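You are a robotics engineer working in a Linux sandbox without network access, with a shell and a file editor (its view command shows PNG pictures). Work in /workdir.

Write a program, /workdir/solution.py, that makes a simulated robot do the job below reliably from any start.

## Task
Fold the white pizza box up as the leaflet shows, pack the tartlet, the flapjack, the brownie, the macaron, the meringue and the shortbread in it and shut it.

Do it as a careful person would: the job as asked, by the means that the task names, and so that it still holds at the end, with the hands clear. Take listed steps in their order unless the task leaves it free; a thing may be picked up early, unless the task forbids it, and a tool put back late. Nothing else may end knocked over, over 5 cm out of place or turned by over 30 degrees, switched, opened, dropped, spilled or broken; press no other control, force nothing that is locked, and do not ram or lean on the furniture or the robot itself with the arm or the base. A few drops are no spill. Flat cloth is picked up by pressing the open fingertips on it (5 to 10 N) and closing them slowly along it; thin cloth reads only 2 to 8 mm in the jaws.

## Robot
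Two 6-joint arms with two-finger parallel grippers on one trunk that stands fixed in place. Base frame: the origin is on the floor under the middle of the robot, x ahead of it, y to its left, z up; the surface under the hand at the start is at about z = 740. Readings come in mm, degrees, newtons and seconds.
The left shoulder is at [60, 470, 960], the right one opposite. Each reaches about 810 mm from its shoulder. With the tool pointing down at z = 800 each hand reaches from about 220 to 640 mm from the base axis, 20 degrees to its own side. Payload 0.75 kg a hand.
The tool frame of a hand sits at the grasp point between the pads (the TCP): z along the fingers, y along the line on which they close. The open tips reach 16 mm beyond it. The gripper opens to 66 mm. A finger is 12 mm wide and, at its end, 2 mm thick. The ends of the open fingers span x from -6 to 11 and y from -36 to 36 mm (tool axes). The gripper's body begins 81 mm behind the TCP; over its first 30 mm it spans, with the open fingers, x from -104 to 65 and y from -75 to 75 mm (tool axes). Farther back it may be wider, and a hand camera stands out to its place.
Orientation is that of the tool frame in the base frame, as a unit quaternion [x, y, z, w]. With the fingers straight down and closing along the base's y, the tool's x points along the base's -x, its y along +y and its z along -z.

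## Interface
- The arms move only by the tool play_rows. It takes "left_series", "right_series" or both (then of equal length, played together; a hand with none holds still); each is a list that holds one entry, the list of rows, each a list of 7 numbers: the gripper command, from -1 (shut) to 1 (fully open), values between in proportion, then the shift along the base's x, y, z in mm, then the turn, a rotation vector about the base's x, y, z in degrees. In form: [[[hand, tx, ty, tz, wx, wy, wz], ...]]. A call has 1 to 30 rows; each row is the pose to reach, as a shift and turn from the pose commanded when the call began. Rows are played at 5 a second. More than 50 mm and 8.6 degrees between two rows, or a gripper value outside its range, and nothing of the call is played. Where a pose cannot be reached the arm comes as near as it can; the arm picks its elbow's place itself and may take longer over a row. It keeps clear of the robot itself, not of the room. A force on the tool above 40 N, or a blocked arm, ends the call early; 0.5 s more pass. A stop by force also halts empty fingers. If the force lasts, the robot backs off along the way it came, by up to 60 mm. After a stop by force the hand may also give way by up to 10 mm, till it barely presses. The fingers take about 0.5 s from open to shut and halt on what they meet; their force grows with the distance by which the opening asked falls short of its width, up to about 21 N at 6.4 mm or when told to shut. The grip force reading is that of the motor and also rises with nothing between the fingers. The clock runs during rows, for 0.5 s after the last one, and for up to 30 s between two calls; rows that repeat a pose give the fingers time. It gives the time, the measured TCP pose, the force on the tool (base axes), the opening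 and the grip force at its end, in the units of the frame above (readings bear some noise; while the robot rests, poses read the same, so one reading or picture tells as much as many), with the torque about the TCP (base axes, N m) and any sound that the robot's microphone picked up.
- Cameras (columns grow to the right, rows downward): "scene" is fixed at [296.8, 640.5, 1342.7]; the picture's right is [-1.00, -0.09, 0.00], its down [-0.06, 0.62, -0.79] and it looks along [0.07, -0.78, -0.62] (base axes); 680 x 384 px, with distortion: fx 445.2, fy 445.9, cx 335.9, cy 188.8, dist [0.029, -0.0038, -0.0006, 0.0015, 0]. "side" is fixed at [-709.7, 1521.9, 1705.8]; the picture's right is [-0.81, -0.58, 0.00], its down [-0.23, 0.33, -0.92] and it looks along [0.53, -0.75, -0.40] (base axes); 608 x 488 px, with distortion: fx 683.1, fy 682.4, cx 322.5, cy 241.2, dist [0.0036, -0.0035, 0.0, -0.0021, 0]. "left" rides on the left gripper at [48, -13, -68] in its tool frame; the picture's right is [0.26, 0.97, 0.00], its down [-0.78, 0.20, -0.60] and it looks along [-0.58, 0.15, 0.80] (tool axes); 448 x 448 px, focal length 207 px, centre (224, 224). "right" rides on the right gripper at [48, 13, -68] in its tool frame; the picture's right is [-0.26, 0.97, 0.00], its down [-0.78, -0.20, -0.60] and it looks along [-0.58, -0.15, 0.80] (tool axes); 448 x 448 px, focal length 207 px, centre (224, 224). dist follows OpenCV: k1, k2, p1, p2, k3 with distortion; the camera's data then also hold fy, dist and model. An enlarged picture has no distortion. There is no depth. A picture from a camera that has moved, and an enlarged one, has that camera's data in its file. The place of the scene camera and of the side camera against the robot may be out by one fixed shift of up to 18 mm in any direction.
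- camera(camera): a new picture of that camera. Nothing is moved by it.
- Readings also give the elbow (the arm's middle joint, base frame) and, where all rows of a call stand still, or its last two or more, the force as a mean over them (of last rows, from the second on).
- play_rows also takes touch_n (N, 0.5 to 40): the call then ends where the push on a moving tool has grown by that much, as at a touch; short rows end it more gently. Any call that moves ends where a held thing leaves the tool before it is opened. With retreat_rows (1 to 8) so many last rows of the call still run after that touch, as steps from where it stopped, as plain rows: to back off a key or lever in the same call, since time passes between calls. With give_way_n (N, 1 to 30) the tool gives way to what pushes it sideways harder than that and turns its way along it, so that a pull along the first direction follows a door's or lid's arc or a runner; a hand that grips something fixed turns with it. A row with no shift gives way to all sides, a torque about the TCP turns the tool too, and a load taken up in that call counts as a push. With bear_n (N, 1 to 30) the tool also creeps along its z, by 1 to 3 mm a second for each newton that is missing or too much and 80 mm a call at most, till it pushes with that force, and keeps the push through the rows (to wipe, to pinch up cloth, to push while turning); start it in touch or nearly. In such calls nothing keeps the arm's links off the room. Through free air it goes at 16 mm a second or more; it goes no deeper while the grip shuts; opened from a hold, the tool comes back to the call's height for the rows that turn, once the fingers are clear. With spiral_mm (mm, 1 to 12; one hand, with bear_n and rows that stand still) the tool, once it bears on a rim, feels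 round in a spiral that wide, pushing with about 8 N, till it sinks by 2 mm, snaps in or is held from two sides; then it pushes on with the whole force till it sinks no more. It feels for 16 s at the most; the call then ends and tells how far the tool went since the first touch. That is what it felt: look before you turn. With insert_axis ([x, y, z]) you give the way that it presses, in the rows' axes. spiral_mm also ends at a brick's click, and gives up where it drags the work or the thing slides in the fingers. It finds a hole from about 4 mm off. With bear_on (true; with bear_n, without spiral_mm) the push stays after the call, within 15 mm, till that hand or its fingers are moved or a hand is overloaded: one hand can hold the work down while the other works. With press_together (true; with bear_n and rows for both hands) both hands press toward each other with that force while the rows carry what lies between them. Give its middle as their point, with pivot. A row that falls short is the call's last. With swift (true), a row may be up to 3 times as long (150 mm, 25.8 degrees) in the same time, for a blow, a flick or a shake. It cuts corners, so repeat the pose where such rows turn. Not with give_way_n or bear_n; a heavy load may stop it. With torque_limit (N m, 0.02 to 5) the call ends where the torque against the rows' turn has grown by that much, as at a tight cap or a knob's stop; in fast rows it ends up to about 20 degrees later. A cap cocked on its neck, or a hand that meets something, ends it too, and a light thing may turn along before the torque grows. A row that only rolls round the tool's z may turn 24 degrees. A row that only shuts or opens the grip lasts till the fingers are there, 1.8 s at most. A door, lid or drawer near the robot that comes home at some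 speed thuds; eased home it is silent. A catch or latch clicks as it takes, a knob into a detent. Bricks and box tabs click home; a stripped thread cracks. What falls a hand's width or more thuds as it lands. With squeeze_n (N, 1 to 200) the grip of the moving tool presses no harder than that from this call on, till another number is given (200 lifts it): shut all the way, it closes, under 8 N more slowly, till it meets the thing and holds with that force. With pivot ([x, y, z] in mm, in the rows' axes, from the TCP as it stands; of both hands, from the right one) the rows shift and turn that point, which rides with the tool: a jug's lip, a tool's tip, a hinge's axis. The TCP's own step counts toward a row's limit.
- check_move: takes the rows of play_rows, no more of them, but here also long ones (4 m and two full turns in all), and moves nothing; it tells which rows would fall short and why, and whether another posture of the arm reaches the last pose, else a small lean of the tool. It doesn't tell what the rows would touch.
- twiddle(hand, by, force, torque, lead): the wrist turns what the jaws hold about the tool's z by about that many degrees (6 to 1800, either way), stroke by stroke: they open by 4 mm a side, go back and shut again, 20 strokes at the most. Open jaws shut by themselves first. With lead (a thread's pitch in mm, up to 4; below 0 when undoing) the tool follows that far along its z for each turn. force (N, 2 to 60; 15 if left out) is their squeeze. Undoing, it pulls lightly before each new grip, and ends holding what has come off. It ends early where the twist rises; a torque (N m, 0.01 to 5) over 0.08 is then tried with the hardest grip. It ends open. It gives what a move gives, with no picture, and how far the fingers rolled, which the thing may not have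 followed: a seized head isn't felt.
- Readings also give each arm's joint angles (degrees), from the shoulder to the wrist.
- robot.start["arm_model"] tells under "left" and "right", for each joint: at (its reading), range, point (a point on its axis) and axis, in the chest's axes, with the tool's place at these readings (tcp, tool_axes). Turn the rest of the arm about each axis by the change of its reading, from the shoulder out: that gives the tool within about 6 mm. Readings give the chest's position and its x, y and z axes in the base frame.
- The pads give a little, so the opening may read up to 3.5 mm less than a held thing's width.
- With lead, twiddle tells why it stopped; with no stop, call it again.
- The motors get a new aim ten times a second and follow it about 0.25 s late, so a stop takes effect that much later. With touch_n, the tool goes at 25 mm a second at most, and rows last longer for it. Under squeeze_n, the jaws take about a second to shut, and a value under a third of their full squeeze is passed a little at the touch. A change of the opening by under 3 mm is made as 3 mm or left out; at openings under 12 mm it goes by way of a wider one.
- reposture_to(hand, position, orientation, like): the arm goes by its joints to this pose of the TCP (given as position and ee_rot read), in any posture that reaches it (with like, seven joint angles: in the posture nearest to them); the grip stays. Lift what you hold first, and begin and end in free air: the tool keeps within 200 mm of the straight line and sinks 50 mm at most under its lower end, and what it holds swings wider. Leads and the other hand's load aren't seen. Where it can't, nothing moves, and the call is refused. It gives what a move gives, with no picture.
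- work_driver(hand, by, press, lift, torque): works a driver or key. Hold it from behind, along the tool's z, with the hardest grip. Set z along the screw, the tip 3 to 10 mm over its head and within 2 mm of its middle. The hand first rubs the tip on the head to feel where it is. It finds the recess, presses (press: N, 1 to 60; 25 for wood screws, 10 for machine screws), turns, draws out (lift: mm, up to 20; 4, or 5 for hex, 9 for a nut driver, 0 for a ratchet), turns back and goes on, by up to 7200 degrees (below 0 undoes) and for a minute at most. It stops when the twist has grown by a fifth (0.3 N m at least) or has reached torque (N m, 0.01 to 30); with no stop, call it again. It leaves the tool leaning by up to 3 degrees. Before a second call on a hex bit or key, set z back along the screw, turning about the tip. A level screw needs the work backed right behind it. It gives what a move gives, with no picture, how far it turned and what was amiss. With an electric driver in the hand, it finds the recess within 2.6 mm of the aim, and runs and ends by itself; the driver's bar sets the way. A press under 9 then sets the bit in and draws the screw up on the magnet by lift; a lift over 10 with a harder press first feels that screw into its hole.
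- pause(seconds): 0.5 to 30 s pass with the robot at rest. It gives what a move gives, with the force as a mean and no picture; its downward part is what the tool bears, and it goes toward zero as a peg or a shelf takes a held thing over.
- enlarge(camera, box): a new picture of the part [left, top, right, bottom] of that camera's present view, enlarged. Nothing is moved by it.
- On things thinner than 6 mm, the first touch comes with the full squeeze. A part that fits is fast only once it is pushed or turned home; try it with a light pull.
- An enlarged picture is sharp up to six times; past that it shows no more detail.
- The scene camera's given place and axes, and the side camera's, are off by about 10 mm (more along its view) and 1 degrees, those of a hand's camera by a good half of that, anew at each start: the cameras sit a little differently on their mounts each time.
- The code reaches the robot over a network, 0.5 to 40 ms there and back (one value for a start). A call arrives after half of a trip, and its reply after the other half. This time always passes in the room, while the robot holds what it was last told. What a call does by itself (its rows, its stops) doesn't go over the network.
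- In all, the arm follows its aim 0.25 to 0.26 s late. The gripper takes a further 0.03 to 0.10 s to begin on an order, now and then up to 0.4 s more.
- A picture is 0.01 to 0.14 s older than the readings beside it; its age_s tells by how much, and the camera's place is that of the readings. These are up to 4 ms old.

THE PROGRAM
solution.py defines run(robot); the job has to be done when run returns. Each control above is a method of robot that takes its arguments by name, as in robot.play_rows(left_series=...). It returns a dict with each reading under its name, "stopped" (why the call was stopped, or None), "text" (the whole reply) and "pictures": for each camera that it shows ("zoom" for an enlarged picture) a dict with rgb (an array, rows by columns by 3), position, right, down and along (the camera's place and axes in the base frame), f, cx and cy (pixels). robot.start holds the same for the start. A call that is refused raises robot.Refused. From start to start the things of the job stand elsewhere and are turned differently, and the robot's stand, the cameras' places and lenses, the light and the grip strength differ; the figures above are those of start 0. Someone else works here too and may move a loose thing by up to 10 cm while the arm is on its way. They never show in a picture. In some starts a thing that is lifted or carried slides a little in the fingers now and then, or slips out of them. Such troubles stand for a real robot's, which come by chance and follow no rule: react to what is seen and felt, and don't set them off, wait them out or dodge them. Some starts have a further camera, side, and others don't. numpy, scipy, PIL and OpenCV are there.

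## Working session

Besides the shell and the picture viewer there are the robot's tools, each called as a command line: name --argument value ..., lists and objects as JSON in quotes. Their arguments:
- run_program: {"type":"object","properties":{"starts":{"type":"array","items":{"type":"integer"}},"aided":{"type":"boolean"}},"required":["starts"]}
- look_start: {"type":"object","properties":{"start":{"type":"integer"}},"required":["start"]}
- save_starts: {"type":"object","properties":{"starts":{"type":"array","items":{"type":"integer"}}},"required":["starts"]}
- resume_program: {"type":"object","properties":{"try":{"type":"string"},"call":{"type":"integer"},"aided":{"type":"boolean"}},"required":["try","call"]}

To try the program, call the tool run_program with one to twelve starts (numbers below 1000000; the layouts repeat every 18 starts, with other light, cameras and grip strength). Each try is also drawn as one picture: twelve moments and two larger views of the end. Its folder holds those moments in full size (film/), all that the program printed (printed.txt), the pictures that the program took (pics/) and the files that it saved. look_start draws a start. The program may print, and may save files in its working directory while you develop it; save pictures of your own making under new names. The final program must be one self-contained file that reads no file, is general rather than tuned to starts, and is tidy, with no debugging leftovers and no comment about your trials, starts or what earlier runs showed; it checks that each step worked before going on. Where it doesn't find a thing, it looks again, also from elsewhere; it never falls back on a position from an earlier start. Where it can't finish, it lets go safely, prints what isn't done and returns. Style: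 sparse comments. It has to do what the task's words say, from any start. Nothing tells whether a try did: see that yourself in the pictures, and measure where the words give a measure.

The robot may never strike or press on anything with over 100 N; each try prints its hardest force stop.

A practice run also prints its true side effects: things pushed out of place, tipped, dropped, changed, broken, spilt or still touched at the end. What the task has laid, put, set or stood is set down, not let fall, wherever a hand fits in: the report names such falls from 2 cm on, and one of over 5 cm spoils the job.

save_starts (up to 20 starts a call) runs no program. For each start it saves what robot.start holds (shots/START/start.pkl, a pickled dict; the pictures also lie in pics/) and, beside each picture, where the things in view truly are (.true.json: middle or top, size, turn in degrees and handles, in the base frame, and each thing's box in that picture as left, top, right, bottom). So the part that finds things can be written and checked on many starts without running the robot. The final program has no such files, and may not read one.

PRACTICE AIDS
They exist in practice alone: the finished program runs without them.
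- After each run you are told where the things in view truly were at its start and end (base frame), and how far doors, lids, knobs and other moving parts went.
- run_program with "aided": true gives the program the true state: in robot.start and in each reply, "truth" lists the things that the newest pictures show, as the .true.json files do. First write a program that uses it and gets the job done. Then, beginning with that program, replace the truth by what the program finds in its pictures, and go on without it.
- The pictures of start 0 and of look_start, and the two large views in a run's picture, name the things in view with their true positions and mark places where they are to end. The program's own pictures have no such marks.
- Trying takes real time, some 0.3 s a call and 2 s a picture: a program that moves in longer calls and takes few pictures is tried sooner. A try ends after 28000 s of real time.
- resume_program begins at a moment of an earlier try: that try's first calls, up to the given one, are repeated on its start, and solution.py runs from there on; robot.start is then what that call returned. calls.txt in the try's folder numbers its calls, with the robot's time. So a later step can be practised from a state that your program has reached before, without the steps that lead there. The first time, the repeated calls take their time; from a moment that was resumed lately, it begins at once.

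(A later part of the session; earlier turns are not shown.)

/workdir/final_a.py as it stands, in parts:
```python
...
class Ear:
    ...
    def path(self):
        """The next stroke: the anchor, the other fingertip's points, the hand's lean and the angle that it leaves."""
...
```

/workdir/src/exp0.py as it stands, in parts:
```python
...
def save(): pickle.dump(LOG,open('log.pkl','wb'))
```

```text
truly, parts that move: white pizza box right front ear turns from 90 (shut) to 0 (open) degrees: -0 at the start, -43.8 to 139.9 on the way, 89.6 at the end; white pizza box wall top turns from 90 (shut) to 0 (open) degrees: 0 at the start, -0.1 to 97.5 on the way, 80.7 at the end; white pizza box front wall turns from 90 (shut) to 0 (open) degrees: -0 at the start, -0 to 92 on the way, 89.5 at the end; white pizza box inner wall turns from 90 (shut) to 0 (open) degrees: 0 at the start, 0 to 111 on the way, 98.4 at the end; white pizza box right side turns from 90 (shut) to 0 (open) degrees: 0 at the start, 0 to 152.8 on the way, 89.6 at the end; white pizza box left front ear turns from 90 (shut) to 0 (open) degrees: -0 at the start, -20 to 139.9 on the way, 89.6 at the end; white pizza box left side turns from 90 (shut) to 0 (open) degrees: 0 at the start, 0 to 145.2 on the way, 89.7 at the end; white pizza box back wall turns from 90 (shut) to 0 (open) degrees: -0 at the start, -0.4 to 90.9 on the way, 87.8 at the end
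The box is folded, packed and shut.

start 1007: the program ran to its end; ended at 1526 s after 1046 calls; force stops 0; side effects: none; picture: runs/107_start1007/film.png
truly, at the start (base frame, mm): white pizza box middle [414.0, -131.0, 741.0], turned 170.0 degrees; tartlet middle [579.0, 134.0, 753.0], turned 46.0 degrees; white pizza box inside top [414.0, -133.0, 743.0], turned 170.0 degrees; flapjack middle [639.0, 190.0, 753.0], turned 130.0 degrees; brownie middle [521.0, 198.0, 754.0], turned 37.0 degrees; macaron middle [581.0, 253.0, 754.0], turned 49.0 degrees; meringue middle [463.0, 262.0, 754.0], turned 135.0 degrees; shortbread middle [524.0, 317.0, 752.0], turned 128.0 degrees; white pizza box right side middle [291.0, -109.0, 741.0], turned to 0.0 degrees (shut 90.0, open 0.0); white pizza box right front ear middle [315.0, 22.0, 741.0], turned to -0.0 degrees (shut 90.0, open 0.0); white pizza box front wall middle [438.0, -3.0, 741.0], turned to -0.0 degrees (shut 90.0, open 0.0); white pizza box right back ear middle [267.0, -237.0, 741.0], turned to 0.0 degrees (shut 90.0, open 0.0); white pizza box wall top middle [443.0, 24.0, 741.0], turned to 0.0 degrees (shut 90.0, open 0.0); small baking tray middle [551.0, 226.0, 744.0], turned 42.0 degrees; white pizza box inner wall middle [447.0, 51.0, 741.0], turned to 0.0 degrees (shut 90.0, open 0.0); white pizza box back wall middle [391.0, -260.0, 741.0], turned to -0.0 degrees (shut 90.0, open 0.0)
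truly, at the end (base frame, mm): white pizza box middle [346.0, 0.0, 741.0], turned -174.0 degrees; tartlet middle [397.0, -24.0, 752.0], turned 7.0 degrees; white pizza box inside top [347.0, -2.0, 743.0], turned -174.0 degrees; flapjack middle [329.0, -55.0, 752.0], turned 96.0 degrees; brownie middle [296.0, 51.0, 753.0], turned 2.0 degrees; macaron middle [384.0, 54.0, 753.0], turned -5.0 degrees; meringue middle [295.0, 0.0, 753.0], turned 84.0 degrees; shortbread middle [347.0, 15.0, 751.0], turned 95.0 degrees; white pizza box wall top middle [335.0, 103.0, 790.0], turned to 80.4 degrees (shut 90.0, open 0.0); white pizza box front wall middle [334.0, 106.0, 766.0], turned to 89.5 degrees (shut 90.0, open 0.0); white pizza box inner wall middle [335.0, 99.0, 767.0], turned to 98.6 degrees (shut 90.0, open 0.0); white pizza box right front ear middle [263.0, 95.0, 766.0], turned to 89.6 degrees (shut 90.0, open 0.0); white pizza box lid flap middle [336.0, 95.0, 763.0], turned to 85.4 degrees (shut 90.0, open 0.0); white pizza box left front ear middle [407.0, 111.0, 766.0], turned to 89.6 degrees (shut 90.0, open 0.0); small baking tray middle [551.0, 225.0, 744.0], turned 42.0 degrees; white pizza box lid middle [347.0, -7.0, 786.0], turned to 94.3 degrees (shut 90.0, open 0.0)
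truly, parts that move: white pizza box right side turns from 90 (shut) to 0 (open) degrees: 0 at the start, 0 to 143.7 on the way, 89.6 at the end; white pizza box right front ear turns from 90 (shut) to 0 (open) degrees: -0 at the start, -16.7 to 152 on the way, 89.6 at the end; white pizza box front wall turns from 90 (shut) to 0 (open) degrees: -0 at the start, -0 to 90.9 on the way, 89.5 at the end; white pizza box right back ear turns from 90 (shut) to 0 (open) degrees: 0 at the start, -17.1 to 152.2 on the way, 89.4 at the end; white pizza box wall top turns from 90 (shut) to 0 (open) degrees: 0 at the start, 0 to 97.3 on the way, 80.4 at the end; white pizza box inner wall turns from 90 (shut) to 0 (open) degrees: 0 at the start, 0 to 110.9 on the way, 98.6 at the end; white pizza box back wall turns from 90 (shut) to 0 (open) degrees: -0 at the start, -0.3 to 90.5 on the way, 87.5 at the end; white pizza box lid turns from 90 (shut) to 0 (open) degrees: 0 at the start, -2.9 to 94.3 on the way, 94.3 at the end
The box is folded, packed and shut.

start 1008: the program ran to its end; ended at 1792 s after 1299 calls; force stops 2, the hardest at 46 N; side effects: none; picture: runs/107_start1008/film.png
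truly, at the start (base frame, mm): white pizza box middle [452.0, -228.0, 741.0], turned -175.0 degrees; tartlet middle [434.0, 248.0, 753.0], turned -114.0 degrees; white pizza box inside top [452.0, -230.0, 743.0], turned -175.0 degrees; flapjack middle [395.0, 176.0, 753.0], turned -30.0 degrees; brownie middle [510.0, 208.0, 754.0], turned -123.0 degrees; macaron middle [471.0, 135.0, 754.0], turned -111.0 degrees; meringue middle [586.0, 167.0, 754.0], turned -25.0 degrees; shortbread middle [547.0, 95.0, 752.0], turned -32.0 degrees; small baking tray middle [490.0, 171.0, 744.0], turned -118.0 degrees; white pizza box right front ear middle [315.0, -108.0, 741.0], turned to -0.0 degrees (shut 90.0, open 0.0); white pizza box inner wall middle [435.0, -44.0, 741.0], turned to 0.0 degrees (shut 90.0, open 0.0); white pizza box wall top middle [437.0, -70.0, 741.0], turned to 0.0 degrees (shut 90.0, open 0.0); white pizza box front wall middle [440.0, -98.0, 741.0], turned to -0.0 degrees (shut 90.0, open 0.0); white pizza box right side middle [327.0, -240.0, 741.0], turned to 0.0 degrees (shut 90.0, open 0.0); white pizza box left front ear middle [564.0, -84.0, 741.0], turned to -0.0 degrees (shut 90.0, open 0.0); white pizza box right back ear middle [340.0, -369.0, 741.0], turned to 0.0 degrees (shut 90.0, open 0.0)
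truly, at the end (base frame, mm): white pizza box middle [353.0, -35.0, 741.0], turned 167.0 degrees; tartlet middle [389.0, -77.0, 752.0], turned -96.0 degrees; flapjack middle [313.0, -81.0, 752.0], turned -13.0 degrees; brownie middle [309.0, 23.0, 753.0], turned -104.0 degrees; macaron middle [407.0, 5.0, 753.0], turned -79.0 degrees; meringue middle [322.0, -30.0, 753.0], turned -53.0 degrees; shortbread middle [365.0, -13.0, 751.0], turned -28.0 degrees; white pizza box right front ear middle [306.0, 82.0, 766.0], turned to 89.6 degrees (shut 90.0, open 0.0); white pizza box wall top middle [377.0, 66.0, 790.0], turned to 82.2 degrees (shut 90.0, open 0.0); white pizza box front wall middle [377.0, 69.0, 766.0], turned to 89.5 degrees (shut 90.0, open 0.0); small baking tray middle [490.0, 171.0, 744.0], turned -118.0 degrees; white pizza box inner wall middle [376.0, 62.0, 767.0], turned to 96.9 degrees (shut 90.0, open 0.0); white pizza box lid flap middle [375.0, 59.0, 763.0], turned to 87.8 degrees (shut 90.0, open 0.0); white pizza box left front ear middle [447.0, 49.0, 766.0], turned to 89.6 degrees (shut 90.0, open 0.0); white pizza box right side middle [254.0, -11.0, 766.0], turned to 89.4 degrees (shut 90.0, open 0.0); white pizza box right lid wing middle [259.0, -16.0, 767.0], turned to 94.6 degrees (shut 90.0, open 0.0)
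truly, parts that move: white pizza box right front ear turns from 90 (shut) to 0 (open) degrees: -0 at the start, -27.9 to 145.4 on the way, 89.6 at the end; white pizza box inner wall turns from 90 (shut) to 0 (open) degrees: 0 at the start, 0 to 110.1 on the way, 96.9 at the end; white pizza box wall top turns from 90 (shut) to 0 (open) degrees: 0 at the start, -0.1 to 97.4 on the way, 82.2 at the end; white pizza box front wall turns from 90 (shut) to 0 (open) degrees: -0 at the start, -0 to 91.3 on the way, 89.5 at the end; white pizza box right side turns from 90 (shut) to 0 (open) degrees: 0 at the start, 0 to 146.8 on the way, 89.4 at the end; white pizza box left front ear turns from 90 (shut) to 0 (open) degrees: -0 at the start, -20 to 140.4 on the way, 89.6 at the end; white pizza box right back ear turns from 90 (shut) to 0 (open) degrees: 0 at the start, -27.9 to 153.2 on the way, 89.6 at the end; white pizza box back wall turns from 90 (shut) to 0 (open) degrees: -0 at the start, -0.5 to 90.5 on the way, 89.5 at the end
The box is folded, packed and shut.

start 1009: the program ran to its end; ended at 1830 s after 1412 calls; force stops 2, the hardest at 40 N; side effects: none; picture: runs/107_start1009/film.png
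truly, at the start (base frame, mm): white pizza box middle [383.0, -206.0, 741.0], turned 178.0 degrees; tartlet middle [324.0, 184.0, 753.0], turned -59.0 degrees; white pizza box inside top [383.0, -207.0, 743.0], turned 178.0 degrees; flapjack middle [361.0, 111.0, 753.0], turned 25.0 degrees; brownie middle [400.0, 223.0, 754.0], turned -68.0 degrees; macaron middle [438.0, 150.0, 754.0], turned -56.0 degrees; meringue middle [476.0, 263.0, 754.0], turned 30.0 degrees; shortbread middle [514.0, 190.0, 752.0], turned 23.0 degrees; small baking tray middle [419.0, 187.0, 744.0], turned -63.0 degrees; white pizza box front wall middle [388.0, -75.0, 741.0], turned to -0.0 degrees (shut 90.0, open 0.0); white pizza box wall top middle [389.0, -48.0, 741.0], turned to 0.0 degrees (shut 90.0, open 0.0); white pizza box right front ear middle [263.0, -69.0, 741.0], turned to -0.0 degrees (shut 90.0, open 0.0); white pizza box inner wall middle [390.0, -21.0, 741.0], turned to 0.0 degrees (shut 90.0, open 0.0); white pizza box right side middle [258.0, -201.0, 741.0], turned to 0.0 degrees (shut 90.0, open 0.0); white pizza box left front ear middle [513.0, -78.0, 741.0], turned to -0.0 degrees (shut 90.0, open 0.0); white pizza box left side middle [509.0, -210.0, 741.0], turned to 0.0 degrees (shut 90.0, open 0.0)
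truly, at the end (base frame, mm): white pizza box middle [426.0, -109.0, 742.0], turned -174.0 degrees; tartlet middle [324.0, 184.0, 753.0], turned -59.0 degrees; white pizza box inside top [427.0, -111.0, 743.0], turned -174.0 degrees; flapjack middle [361.0, 111.0, 753.0], turned 25.0 degrees; brownie middle [400.0, 223.0, 754.0], turned -68.0 degrees; macaron middle [438.0, 150.0, 754.0], turned -56.0 degrees; meringue middle [476.0, 263.0, 754.0], turned 30.0 degrees; shortbread middle [514.0, 190.0, 752.0], turned 23.0 degrees; white pizza box lid flap middle [466.0, -470.0, 760.0], turned to 73.2 degrees (shut 90.0, open 0.0); white pizza box right lid wing middle [339.0, -379.0, 742.0], turned to 0.2 degrees (shut 90.0, open 0.0); small baking tray middle [419.0, 187.0, 744.0], turned -63.0 degrees; white pizza box lid middle [454.0, -364.0, 741.0], turned to 0.0 degrees (shut 90.0, open 0.0); white pizza box right back ear middle [363.0, -220.0, 766.0], turned to 90.0 degrees (shut 90.0, open 0.0); white pizza box left lid wing middle [550.0, -357.0, 760.0], turned to 93.8 degrees (shut 90.0, open 0.0); white pizza box back wall middle [441.0, -239.0, 742.0], turned to -0.0 degrees (shut 90.0, open 0.0); white pizza box wall top middle [415.0, -6.0, 790.0], turned to 84.2 degrees (shut 90.0, open 0.0)
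truly, parts that move: white pizza box front wall turns from 90 (shut) to 0 (open) degrees: -0 at the start, -0 to 90.8 on the way, 89.4 at the end; white pizza box wall top turns from 90 (shut) to 0 (open) degrees: 0 at the start, 0 to 98.1 on the way, 84.2 at the end; white pizza box right front ear turns from 90 (shut) to 0 (open) degrees: -0 at the start, -33.6 to 147.5 on the way, 89.6 at the end; white pizza box inner wall turns from 90 (shut) to 0 (open) degrees: 0 at the start, -1.2 to 109.6 on the way, 94.9 at the end; white pizza box right side turns from 90 (shut) to 0 (open) degrees: 0 at the start, 0 to 149.9 on the way, 89.4 at the end; white pizza box left front ear turns from 90 (shut) to 0 (open) degrees: -0 at the start, -19.5 to 139.8 on the way, 89.6 at the end; white pizza box left side turns from 90 (shut) to 0 (open) degrees: 0 at the start, 0 to 145 on the way, 88.9 at the end; white pizza box back wall turns from 90 (shut) to 0 (open) degrees: -0 at the start, -0.1 to 1.2 on the way, -0 at the end
Stopped: the near wing would not stay folded. Not done: crease the wings and the flap; raise the back wall and the lid; pack the pastries; shut the lid

start 1010: the program ran to its end; ended at 1929 s after 1289 calls; force stops 0; side effects: none; picture: runs/107_start1010/film.png
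truly, at the start (base frame, mm): white pizza box middle [505.0, -363.0, 741.0], turned 153.0 degrees; tartlet middle [656.0, 103.0, 753.0], turned 128.0 degrees; white pizza box inside top [504.0, -364.0, 743.0], turned 153.0 degrees; flapjack middle [610.0, 171.0, 753.0], turned -148.0 degrees; brownie middle [585.0, 54.0, 754.0], turned 119.0 degrees; macaron middle [539.0, 122.0, 754.0], turned 131.0 degrees; meringue middle [514.0, 6.0, 754.0], turned -143.0 degrees; shortbread middle [468.0, 74.0, 752.0], turned -150.0 degrees; white pizza box right front ear middle [452.0, -188.0, 741.0], turned to -0.0 degrees (shut 90.0, open 0.0); white pizza box right side middle [393.0, -306.0, 741.0], turned to 0.0 degrees (shut 90.0, open 0.0); white pizza box front wall middle [564.0, -246.0, 741.0], turned to -0.0 degrees (shut 90.0, open 0.0); white pizza box wall top middle [576.0, -221.0, 741.0], turned to 0.0 degrees (shut 90.0, open 0.0); white pizza box inner wall middle [588.0, -197.0, 741.0], turned to 0.0 degrees (shut 90.0, open 0.0); white pizza box right back ear middle [335.0, -423.0, 741.0], turned to 0.0 degrees (shut 90.0, open 0.0); white pizza box back wall middle [447.0, -480.0, 741.0], turned to -0.0 degrees (shut 90.0, open 0.0); white pizza box left front ear middle [677.0, -300.0, 741.0], turned to -0.0 degrees (shut 90.0, open 0.0)
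truly, at the end (base frame, mm): white pizza box middle [382.0, -231.0, 741.0], turned -156.0 degrees; tartlet middle [434.0, -243.0, 752.0], turned 116.0 degrees; white pizza box inside top [383.0, -232.0, 743.0], turned -156.0 degrees; flapjack middle [376.0, -287.0, 752.0], turned 112.0 degrees; brownie middle [317.0, -199.0, 753.0], turned 110.0 degrees; macaron middle [402.0, -163.0, 753.0], turned 91.0 degrees; meringue middle [333.0, -243.0, 753.0], turned -153.0 degrees; shortbread middle [380.0, -215.0, 751.0], turned 112.0 degrees; white pizza box back wall middle [425.0, -329.0, 766.0], turned to 87.6 degrees (shut 90.0, open 0.0); white pizza box right lid wing middle [296.0, -273.0, 767.0], turned to 94.1 degrees (shut 90.0, open 0.0); white pizza box right side middle [289.0, -271.0, 766.0], turned to 89.6 degrees (shut 90.0, open 0.0); white pizza box lid middle [385.0, -237.0, 786.0], turned to 94.3 degrees (shut 90.0, open 0.0); white pizza box left back ear middle [492.0, -295.0, 766.0], turned to 90.1 degrees (shut 90.0, open 0.0); white pizza box right front ear middle [274.0, -165.0, 766.0], turned to 89.6 degrees (shut 90.0, open 0.0)
truly, parts that move: white pizza box right front ear turns from 90 (shut) to 0 (open) degrees: -0 at the start, -21.2 to 146.1 on the way, 89.6 at the end; white pizza box right side turns from 90 (shut) to 0 (open) degrees: 0 at the start, 0 to 145.7 on the way, 89.6 at the end; white pizza box front wall turns from 90 (shut) to 0 (open) degrees: -0 at the start, -0 to 91.7 on the way, 89.5 at the end; white pizza box wall top turns from 90 (shut) to 0 (open) degrees: 0 at the start, -0.1 to 81.1 on the way, 78.7 at the end; white pizza box inner wall turns from 90 (shut) to 0 (open) degrees: 0 at the start, -0.1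 to 116.9 on the way, 100.3 at the end; white pizza box right back ear turns from 90 (shut) to 0 (open) degrees: 0 at the start, -21.5 to 158.9 on the way, 90.2 at the end; white pizza box back wall turns from 90 (shut) to 0 (open) degrees: -0 at the start, -0.5 to 90.7 on the way, 87.6 at the end; white pizza box left front ear turns from 90 (shut) to 0 (open) degrees: -0 at the start, -20.6 to 143.5 on the way, 89.6 at the end
The box is folded, packed and shut.

start 1011: the program ran to its end; ended at 1760 s after 1146 calls; force stops 0; side effects: none; picture: runs/107_start1011/film.png
truly, at the start (base frame, mm): white pizza box middle [457.0, -161.0, 741.0], turned 172.0 degrees; tartlet middle [670.0, 144.0, 753.0], turned 84.0 degrees; white pizza box inside top [457.0, -162.0, 743.0], turned 172.0 degrees; flapjack middle [684.0, 225.0, 753.0], turned 168.0 degrees; brownie middle [586.0, 159.0, 754.0], turned 75.0 degrees; macaron middle [599.0, 240.0, 754.0], turned 87.0 degrees; meringue middle [501.0, 173.0, 754.0], turned 173.0 degrees; shortbread middle [515.0, 254.0, 752.0], turned 166.0 degrees; white pizza box right side middle [333.0, -143.0, 741.0], turned to 0.0 degrees (shut 90.0, open 0.0); white pizza box right front ear middle [351.0, -12.0, 741.0], turned to -0.0 degrees (shut 90.0, open 0.0); white pizza box front wall middle [475.0, -31.0, 741.0], turned to -0.0 degrees (shut 90.0, open 0.0); white pizza box wall top middle [479.0, -4.0, 741.0], turned to 0.0 degrees (shut 90.0, open 0.0); white pizza box inner wall middle [483.0, 22.0, 741.0], turned to 0.0 degrees (shut 90.0, open 0.0); small baking tray middle [593.0, 199.0, 744.0], turned 80.0 degrees; white pizza box right back ear middle [315.0, -272.0, 741.0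], turned to 0.0 degrees (shut 90.0, open 0.0); white pizza box back wall middle [439.0, -290.0, 741.0], turned to -0.0 degrees (shut 90.0, open 0.0)
truly, at the end (base frame, mm): white pizza box middle [357.0, -4.0, 741.0], turned 168.0 degrees; tartlet middle [395.0, -42.0, 752.0], turned 70.0 degrees; white pizza box inside top [357.0, -5.0, 743.0], turned 168.0 degrees; flapjack middle [324.0, -46.0, 752.0], turned 77.0 degrees; brownie middle [323.0, 59.0, 753.0], turned -13.0 degrees; macaron middle [412.0, 37.0, 753.0], turned 15.0 degrees; meringue middle [308.0, 9.0, 753.0], turned 101.0 degrees; shortbread middle [361.0, 12.0, 751.0], turned 77.0 degrees; white pizza box wall top middle [380.0, 97.0, 790.0], turned to 80.1 degrees (shut 90.0, open 0.0); white pizza box right front ear middle [309.0, 113.0, 766.0], turned to 89.6 degrees (shut 90.0, open 0.0); white pizza box front wall middle [380.0, 101.0, 766.0], turned to 89.5 degrees (shut 90.0, open 0.0); white pizza box inner wall middle [379.0, 94.0, 767.0], turned to 98.9 degrees (shut 90.0, open 0.0); white pizza box lid flap middle [378.0, 89.0, 763.0], turned to 85.4 degrees (shut 90.0, open 0.0); white pizza box left front ear middle [450.0, 82.0, 766.0], turned to 89.6 degrees (shut 90.0, open 0.0); white pizza box right side middle [258.0, 18.0, 766.0], turned to 89.6 degrees (shut 90.0, open 0.0); white pizza box right lid wing middle [263.0, 13.0, 767.0], turned to 95.7 degrees (shut 90.0, open 0.0)
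truly, parts that move: white pizza box right side turns from 90 (shut) to 0 (open) degrees: 0 at the start, 0 to 146.4 on the way, 89.6 at the end; white pizza box right front ear turns from 90 (shut) to 0 (open) degrees: -0 at the start, -23.3 to 147 on the way, 89.6 at the end; white pizza box front wall turns from 90 (shut) to 0 (open) degrees: -0 at the start, -0 to 91.3 on the way, 89.5 at the end; white pizza box wall top turns from 90 (shut) to 0 (open) degrees: 0 at the start, 0 to 97.7 on the way, 80.1 at the end; white pizza box inner wall turns from 90 (shut) to 0 (open) degrees: 0 at the start, -1.6 to 111 on the way, 98.9 at the end; white pizza box right back ear turns from 90 (shut) to 0 (open) degrees: 0 at the start, -23.7 to 163.6 on the way, 89.4 at the end; white pizza box back wall turns from 90 (shut) to 0 (open) degrees: -0 at the start, -0.3 to 90.8 on the way, 87.5 at the end; white pizza box left side turns from 90 (shut) to 0 (open) degrees: 0 at the start, 0 to 144.2 on the way, 88.8 at the end
The box is folded, packed and shut.

start 1012: the program ran to its end; ended at 1624 s after 1091 calls; force stops 0; side effects: none; picture: runs/107_start1012/film.png
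truly, at the start (base frame, mm): white pizza box middle [429.0, -202.0, 741.0], turned -169.0 degrees; tartlet middle [378.0, 247.0, 753.0], turned -175.0 degrees; white pizza box inside top [429.0, -204.0, 743.0], turned -169.0 degrees; flapjack middle [296.0, 246.0, 753.0], turned -91.0 degrees; brownie middle [379.0, 161.0, 754.0], turned 176.0 degrees; macaron middle [297.0, 160.0, 754.0], turned -172.0 degrees; meringue middle [380.0, 75.0, 754.0], turned -86.0 degrees; shortbread middle [298.0, 74.0, 752.0], turned -93.0 degrees; small baking tray middle [338.0, 160.0, 744.0], turned -179.0 degrees; white pizza box right front ear middle [281.0, -95.0, 741.0], turned to -0.0 degrees (shut 90.0, open 0.0); white pizza box front wall middle [404.0, -74.0, 741.0], turned to -0.0 degrees (shut 90.0, open 0.0); white pizza box right side middle [305.0, -225.0, 741.0], turned to 0.0 degrees (shut 90.0, open 0.0); white pizza box wall top middle [399.0, -47.0, 741.0], turned to 0.0 degrees (shut 90.0, open 0.0); white pizza box inner wall middle [394.0, -20.0, 741.0], turned to 0.0 degrees (shut 90.0, open 0.0); white pizza box left front ear middle [527.0, -49.0, 741.0], turned to -0.0 degrees (shut 90.0, open 0.0); white pizza box right back ear middle [329.0, -353.0, 741.0], turned to 0.0 degrees (shut 90.0, open 0.0)
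truly, at the end (base frame, mm): white pizza box middle [302.0, -90.0, 741.0], turned -179.0 degrees; tartlet middle [349.0, -120.0, 752.0], turned -175.0 degrees; white pizza box inside top [302.0, -91.0, 743.0], turned -179.0 degrees; flapjack middle [279.0, -141.0, 752.0], turned -89.0 degrees; brownie middle [261.0, -33.0, 753.0], turned 92.0 degrees; macaron middle [346.0, -33.0, 753.0], turned 157.0 degrees; meringue middle [252.0, -83.0, 753.0], turned -162.0 degrees; shortbread middle [311.0, -74.0, 751.0], turned -90.0 degrees; small baking tray middle [344.0, 160.0, 744.0], turned -180.0 degrees; white pizza box back wall middle [304.0, -197.0, 766.0], turned to 89.2 degrees (shut 90.0, open 0.0); white pizza box wall top middle [300.0, 14.0, 790.0], turned to 80.6 degrees (shut 90.0, open 0.0); white pizza box left back ear middle [379.0, -187.0, 766.0], turned to 98.7 degrees (shut 90.0, open 0.0); white pizza box right back ear middle [229.0, -192.0, 766.0], turned to 94.5 degrees (shut 90.0, open 0.0); white pizza box front wall middle [300.0, 17.0, 766.0], turned to 89.5 degrees (shut 90.0, open 0.0); white pizza box inner wall middle [300.0, 10.0, 767.0], turned to 98.4 degrees (shut 90.0, open 0.0); white pizza box right front ear middle [228.0, 12.0, 766.0], turned to 89.6 degrees (shut 90.0, open 0.0)
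truly, parts that move: white pizza box right front ear turns from 90 (shut) to 0 (open) degrees: -0 at the start, -27.9 to 148.2 on the way, 89.6 at the end; white pizza box front wall turns from 90 (shut) to 0 (open) degrees: -0 at the start, -0 to 91.1 on the way, 89.5 at the end; white pizza box right side turns from 90 (shut) to 0 (open) degrees: 0 at the start, 0 to 146.8 on the way, 88.8 at the end; white pizza box wall top turns from 90 (shut) to 0 (open) degrees: 0 at the start, -0.1 to 97.5 on the way, 80.6 at the end; white pizza box inner wall turns from 90 (shut) to 0 (open) degrees: 0 at the start, -1.6 to 108.6 on the way, 98.4 at the end; white pizza box left front ear turns from 90 (shut) to 0 (open) degrees: -0 at the start, -26.7 to 142.5 on the way, 89.6 at the end; white pizza box right back ear turns from 90 (shut) to 0 (open) degrees: 0 at the start, -27.9 to 163.1 on the way, 94.5 at the end; white pizza box back wall turns from 90 (shut) to 0 (open) degrees: -0 at the start, -0.3 to 90.8 on the way, 89.2 at the end
The box is folded, packed and shut.
```

```bash
cd /workdir; ls runs/107_start1002 runs/107_start1002/film; python3 - <<'EOF'
from PIL import Image, ImageDraw
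import glob
im=Image.open('runs/107_start1002/film.png'); print(im.size)
EOF
for s in 1001 1002 1003 1004 1005 1006 1007 1008 1009 1010 1011 1012; do stat -c '%y' runs/107_start$s/film.png | cut -c12-19; done | xargs
```

```text
runs/107_start1002:
calls.txt
film
film.png
pics
printed.txt
solution.py

runs/107_start1002/film:
00_0s.png
01_44s.png
02_101s.png
03_158s.png
04_249s.png
05_389s.png
06_594s.png
07_733s.png
08_901s.png
09_1108s.png
10_1439s.png
11_1744s.png
(1280, 1000)
00:00:00 00:00:00 00:00:00 00:00:00 00:00:00 00:00:00 00:00:00 00:00:00 00:00:00 00:00:00 00:00:00 00:00:00
```

```bash
cd /workdir; cat p/i_front.py; head -c 600 runs/107_start1001/calls.txt
```

```text
# ---------------------------------------------------------------- the double front wall

PIN = tip_pose((-15, 45, CARD + 1.7), rot(-X * 20) @ down(100))
RIM = tip_pose((-76, -99.5, 52), rot(-Y * 12) @ rot(-X * 15) @ down(100))
ARC = [(40, 54, 13, 48), (39, 43, 10, 46), (39, 32, 6, 44), (36, 22, 3, 40), (32, 15, 0, 35), (28, 12, -2, 30)]
LIFTED, SPRUNG = {'front': 34, 'rim': 10, 'inner': 1}, {'front': 53, 'rim': 43, 'inner': 60}
LATCHED = {'front': 90, 'rim': 79, 'inner': 100.5}
SQUARED = {'near wall': 88.7, 'far wall': 88.7, 'near front ear': 89.6, 'far front ear': 89.6}
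INNER, OUTER = -1, 1


class Front:
    """The left hand raises the front wall and rolls the inner wall over it, while the right holds the box down.
    A stance is one fingertip's y (from the front crease) and z, and the hand's tilt and opening."""

    def __init__(self, bench):
        self.bench, self.hand, self.holder = bench, bench.left, bench.right
        self.x, self.finger, self.level = 15, OUTER, 0
        self.lookout = self.pose(-20, 150, 20, 65)
        self.lift_needs = [(self.holder, PIN)] + [(self.hand, self.pose(*stance, 60)) for stance in
                                                  ((-112, 1, 8), (-112, 1, 27), (-18, 44, 27))]
        self.x, self.finger = 52, INNER
        self.pinch = self.pose(8, 14, 0, 8.6, 27)
        self.needs = [(self.holder, PIN), (self.holder, RIM), (self.hand, self.pinch), (self.hand, self.pose(*ARC[-1]))]

    def pose(self, y, z, tilt, opening, lean=0):
        R = rot(X * tilt) @ rot(Y * lean) @ down(180)
        return tip_pose((self.x, y - 106.6, z + self.level), R, self.finger * opening / 2)

    @property
    def tip(self):
        return self.hand.tip(self.finger)[1:] + (106.6, -self.level)

    def begin(self, x, finger, *stance):
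        self.x, self.finger, self.stance = x, finger, np.array(stance, float)
        self.holder.press(PIN, 25, 60)
        self.hand.fly(self.pose(*stance), stance[3])
        self.hand.land(self.pose(*stance))

    def follow(self, stances, push=None, gain=0):
        """Goes through the stances; with a gain, it pushes the harder next time the more the fingertip lags."""
        path, self.push = [], self.push if push is None else np.array(push, float)
        for stance in stances:
            stance = np.r_[stance, self.stance[len(stance):]]
            n = int(max(1, *np.ceil(abs(stance - self.stance) / (7, 7, 5, 10))))
            path += list(np.linspace(self.stance, stance, n + 1)[1:])
            self.stance = stance
        self.hand.play([self.pose(*s) for s in path], [s[3] for s in path], (.001, *self.push), finger=self.finger)
        self.push = np.clip(self.push + gain * (self.stance[:2] - self.tip), (-12, -24), 12)

    def meet_edge(self, force):
        """Slides the fingertip over the table against the front edge; tells how far it got."""
        self.follow([(-110, 1)] * 2, (0, -7))
        self.level += np.clip(self.tip[1] - 1, -6, 6)
        self.follow([(-105, 1), (-96, 1), (-96, 1)], (4, -7))
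        self.follow([(-94, 1)] * 2, (force, -5))
        return self.tip[0]

    def lift(self):
        """Wipes the front edge upward till it stands off the table, then gets under it and creases the front wall."""
        self.begin(15, OUTER, -112, 8, 8, 60)
        for _ in range(3):
            edge = self.meet_edge(11)
            self.follow([(-99 * cos(a), 99 * sin(a)) for a in (1.7, 3.5, 6, 8, 10.5, 13, 16, 19, 22, 25)], (13, 0))
            self.bench.pause(3)
            self.follow([(-102, 34), (-112, 8, 27)], (0, 0))
            if self.meet_edge(8) > min(edge + 5, -92):
                self.follow([(-80, 2), (-66, 6)], (6, -2))
                self.follow([(-56, 16), (-46, 28), (-30, 40), (-18, 44), (-18, 44)], (5, 3))
                self.follow([(-50, 40), (-90, 40)], (0, 0))
                break
            self.follow([(-112, 8, 8)], (0, 0))
        self.hand.go(self.pose(-125, 70, 27, 60))

    def roll_over(self):
        """Stands the front wall up and folds the inner wall over the ears, with the other finger behind it."""
        if self.bench.angles['front'] < 44:
            self.begin(52, INNER, -104, 32, 30, 0)
            self.follow([(-75, 38), (-55, 52), (-35, 64), (-15, 76)], (3, 0))
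            for stance in ((0, 80), (12, 82, 30, 18), (25, 80, 25, 40), (36, 68, 18, 49)):
                self.follow([stance], gain=.6)
        else:
            self.begin(52, INNER, -20, 82, 40, 65)
            self.follow([(10, 72), (47, 77)], (2, 0))
        for stance in ARC:
            for _ in range(5):
                self.follow([stance], gain=.6)
                if self.tip[1] < stance[1] + 6:
                    break
            if self.tip[1] < stance[1] - 4:    # it has snapped past an ear
                self.push = np.array([0, -2])

    def straddle(self):
        self.begin(52, INNER, 24, 66, 0, 42)
        self.follow([(24, 24), (22, 12, -2, 26)], (0, 0))

    def close_up(self):
        """Pinches the two walls together. Where the tabs jam on the base, a roll of the pinch draws the inner wall up."""
        hand, arm = self.hand, self.hand.arm
        for stroke in range(5):
            width = min(arm.width - 4, 20)
            hand.play([self.pose(width - 1, 12, -3, width)] * 4, 0, squeeze_n=200)
            if arm.width < 9.1 + .4 * stroke:
                break
            for tilt in (4, 12):
                hand.play([self.pose(arm.width - 1, 13 + arm.width * sin(tilt), tilt, arm.width)] * 3, 0)
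            hand.play([self.pose(arm.width + 2, 12, -3, arm.width + 3)] * 3, arm.width + 3)
        if not 7 < arm.width < 11:
            raise Blocked('the inner wall is not down')
        arm.grip(0, 3, 14)

    def latch(self):
        """Presses on the top of the pinched walls till the tabs click."""
        hand, holder = self.hand, self.holder
        hand.go(self.pinch, turn=4, hold=1)
        holder.arm.rise(8)
        holder.go(shift(z=80) @ PIN, 0)
        rim = shift(y=np.clip(hand.pose[1, 3] + 103.7, -5, 5)) @ RIM
        holder.go(shift(z=30) @ rim)
        holder.land(shift(z=9) @ rim)
        for force in (12, 23, 28, 31):
            holder.go(rim, push=-force * Z, hold=1)
            hand.go(self.pinch, push=(11 - force) * Z, hold=1)
            if self.bench.link.clicks > 1:
                break
        hand.go(self.pinch)
        holder.go(shift(z=20) @ rim)
        holder.go(shift(z=100) @ PIN)
        hand.go(self.pose(20, 18, 0, 34, 10), 34, hold=1, squeeze_n=200)
        hand.go(self.pose(26, 100, 0, 50), 50, step=18)

    def fold(self):
        bench, link, pressed = self.bench, self.bench.link, 0
        for _ in range(14):
            before = {name: bench.angles[name] for name in LATCHED}
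            flat, upright = before['front'] < 20, before['front'] > 72
            if not upright:
                link.clicks = pressed = 0
            elif link.clicks > 1 or pressed > 2:
                return bench.settle({**LATCHED, **SQUARED})
            bench.ready(self.hand, self.lookout, *((self.lift_needs, self.needs) if flat else (self.needs,)))
            try:
                if flat:
                    self.lift()
                else:
                    self.straddle() if upright else self.roll_over()
                    self.close_up()
                    self.latch()
                    pressed += 1
                self.holder.clear()
            except Blocked:
                self.holder.back_off(60)
                self.hand.back_off(60)
            likely, otherwise = (LIFTED, before) if flat else (LATCHED, SPRUNG) if link.clicks else (SPRUNG, LATCHED)
            for name, doubt in (('front', 5), ('rim', 3), ('inner', 10)):
                bench.expect(name, likely[name], doubt)
            for name, angle in SQUARED.items():
                bench.expect(name, angle if likely is LATCHED else angle - 3, 3)
            bench.pose_doubt = (10, 3)
            self.holder.park()
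            self.hand.visit(self.lookout, 65)
            bench.sight(self.hand, otherwise)
        raise Failed('the front wall would not latch')
1 0.8 s reposture_to
2 1.9 s play_rows
3 3.0 s reposture_to
4 4.6 s play_rows
5 5.8 s pause
6 5.8 s camera
7 7.5 s play_rows
8 8.7 s pause
9 8.7 s camera
10 10.2 s play_rows
11 11.4 s pause
12 11.4 s camera
13 13.3 s play_rows
14 14.5 s pause
15 14.5 s camera
16 15.8 s play_rows
17 17.0 s pause
18 17.0 s camera
19 18.7 s play_rows
20 19.9 s pause
21 19.9 s camera
22 21.7 s play_rows
23 22.9 s pause
24 22.9 s camera
25 25.6 s play_rows
26 26.8 s pause
27 26.8 s camera
28 29.3 s play_rows
29 30.9 s play_rows
30 32.1 s pause
31 32.1 s camera
32 33.7 s play_rows
33 34.9 s pause
34 34.9 s camera
35
```

```bash
cd /workdir; python3 - <<'EOF'
from PIL import Image, ImageDraw
import glob
S=range(1002,1013); S=[s for s in S if s!=1009]
im=Image.open('runs/107_start1002/film.png'); 
W=Image.new('RGB',(1800,1700),'white')
for k,s in enumerate(S):
    im=Image.open(f'runs/107_start{s}/film.png').convert('RGB'); c=im.crop((0,im.height-440,1280,im.height)).resize((900,309))
    ImageDraw.Draw(c).text((5,20),str(s),fill='red'); W.paste(c,(k%2*900,k//2*320))
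W.crop((0,0,1800,1600)).save('v/ends107.png')
EOF
grep -c . runs/107_start1001/calls.txt; grep -v 'play_rows$\|pause$\|camera$\|reposture_to$\|check_move$' runs/107_start1001/calls.txt | head; ls runs/107_start1001/pics | grep png | tail -32 | xargs
```

```text
857
404_right.png 408_right.png 419_right.png 431_right.png 443_right.png 454_right.png 464_right.png 477_left.png 480_left.png 509_left.png 522_left.png 563_left.png 566_left.png 569_left.png 572_left.png 603_left.png 606_left.png 609_left.png 640_left.png 643_left.png 657_left.png 660_left.png 689_left.png 713_left.png 738_left.png 763_left.png 787_left.png 812_left.png 836_left.png 861_left.png 885_left.png 910_left.png
```

View /workdir/v/ends107.png

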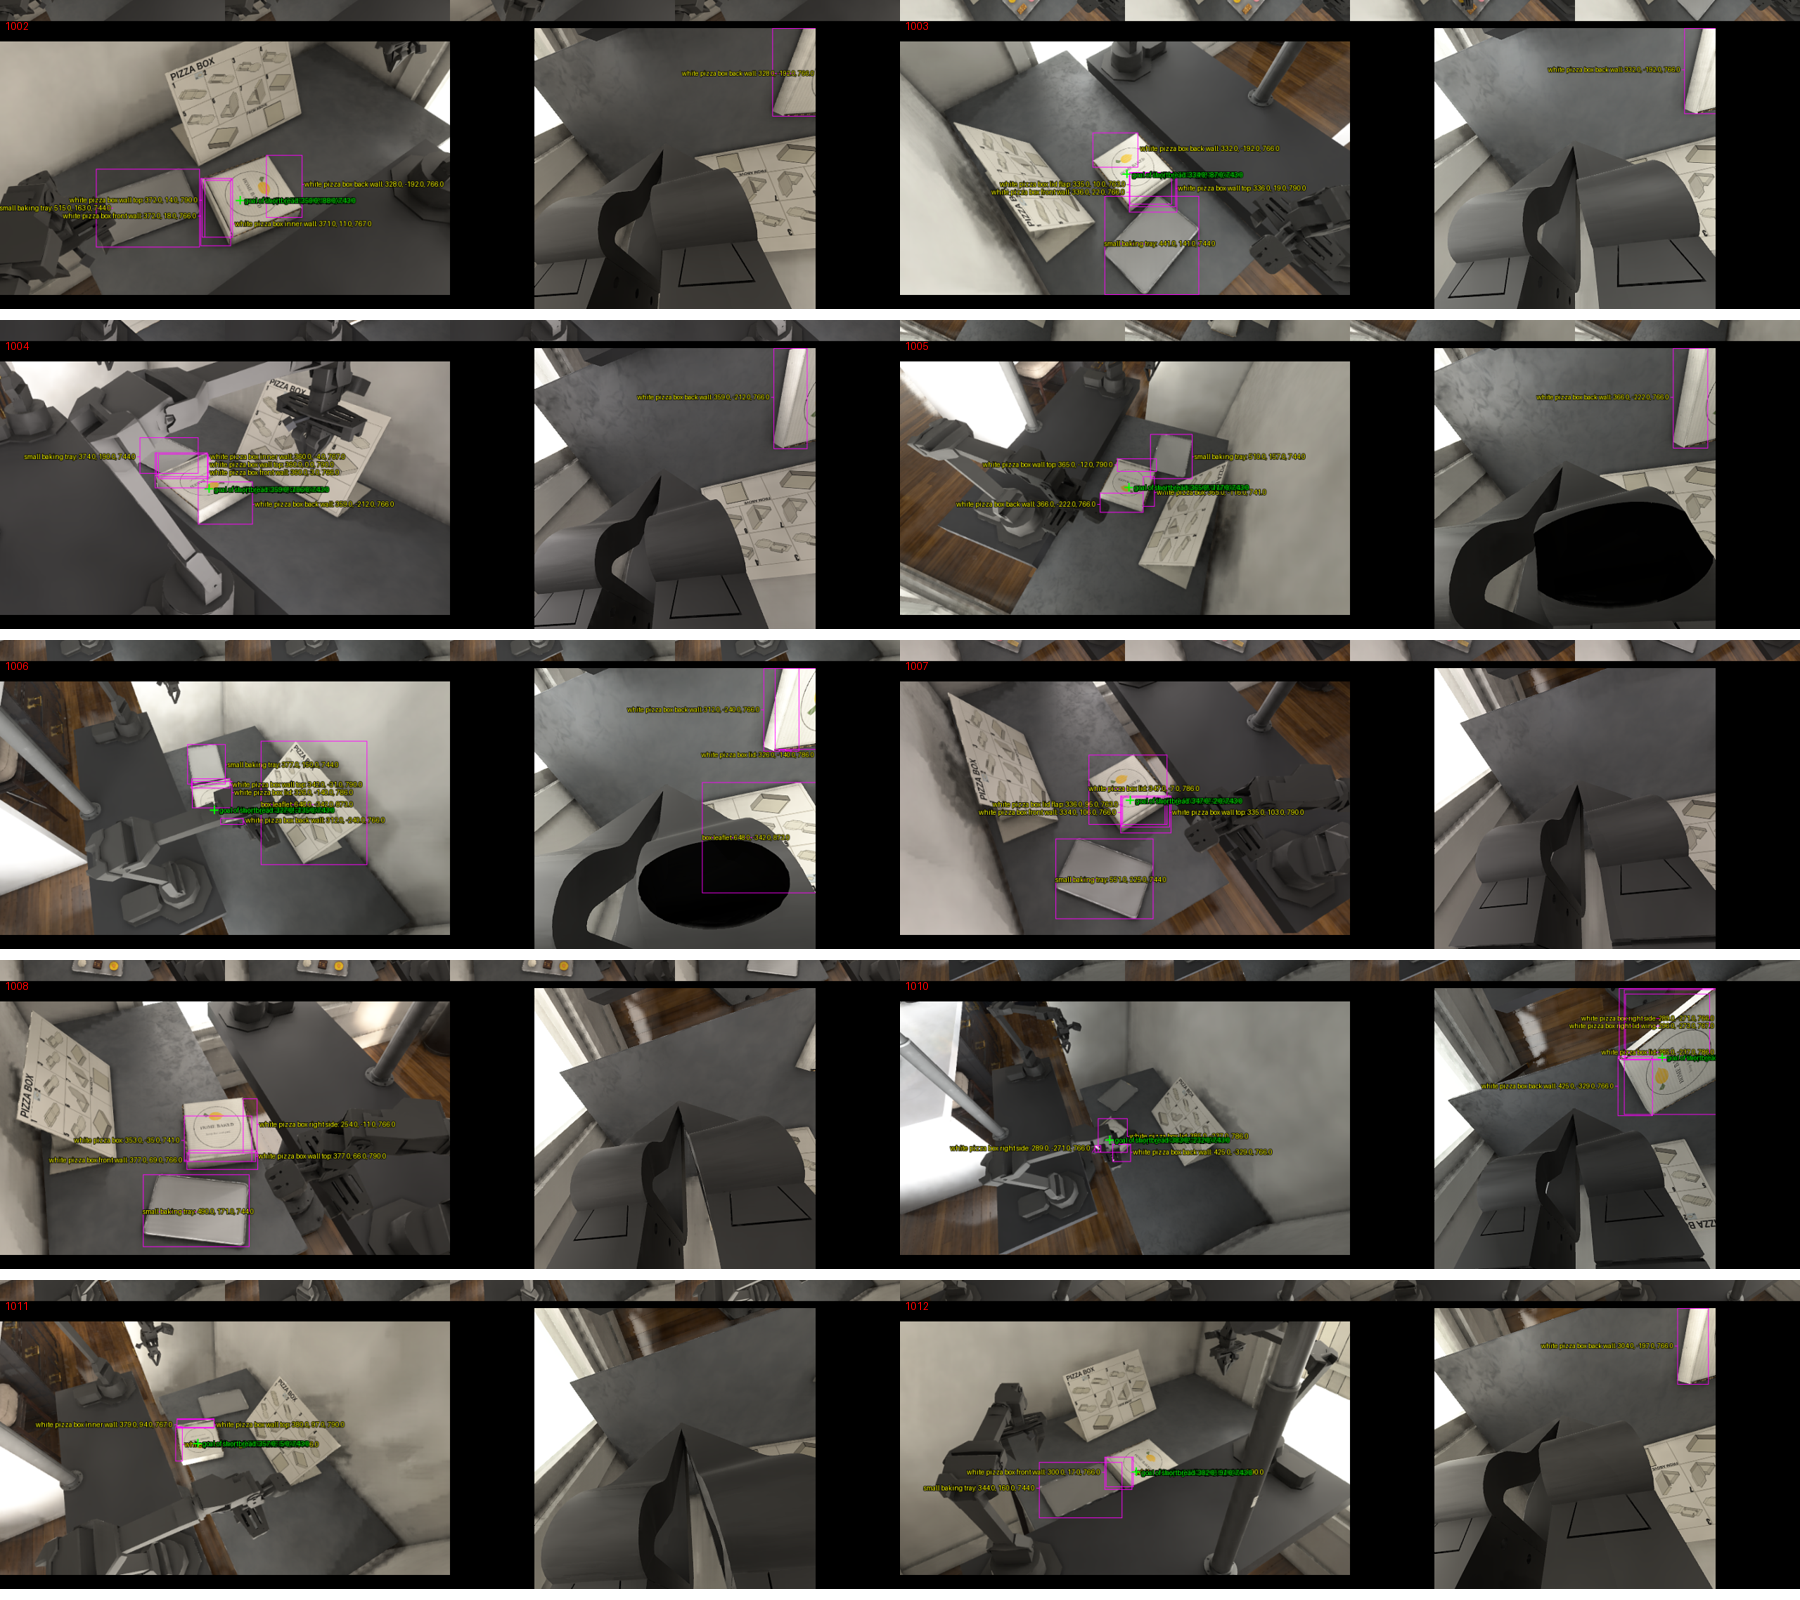

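View /workdir/runs/107_start1001/film.png

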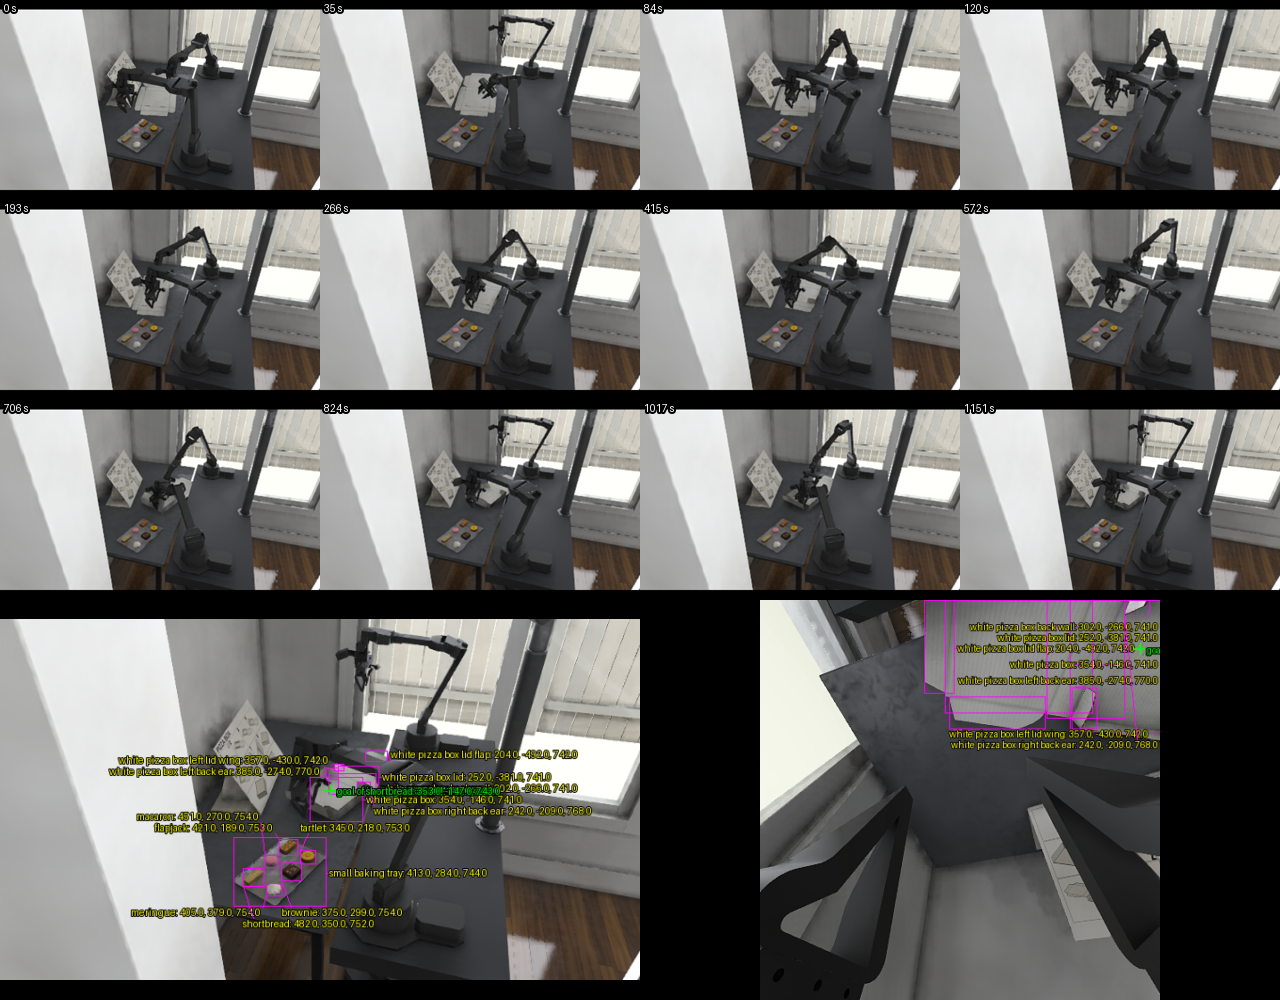

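```bash
cd /workdir; python3 - <<'EOF'
from PIL import Image, ImageDraw
import glob,os
def pics(s): return sorted([f for f in glob.glob(f'runs/107_start{s}/pics/*.png') if f[-8:] in('left.png','ight.png')],key=lambda f:int(os.path.basename(f).split('_')[0]))
S=[s for s in range(1002,1013) if s!=1009]
W=Image.new('RGB',(448*4,448*3),'white')
for k,s in enumerate(S):
    c=Image.open(pics(s)[-1]).convert('RGB'); ImageDraw.Draw(c).text((5,5),str(s),fill='red'); W.paste(c,(k%4*448,k//4*448))
W.save('v/last107.png')
W=Image.new('RGB',(448*4,448*3),'white')
for k,n in enumerate((480,509,522,563,572,603,640,660,689,713,812,910)):
    c=Image.open(f'runs/107_start1001/pics/{n}_left.png').convert('RGB'); ImageDraw.Draw(c).text((5,5),str(n),fill='red'); W.paste(c,(k%4*448,k//4*448))
W.save('v/f1001.png')
EOF
```

```text
(no output)
```

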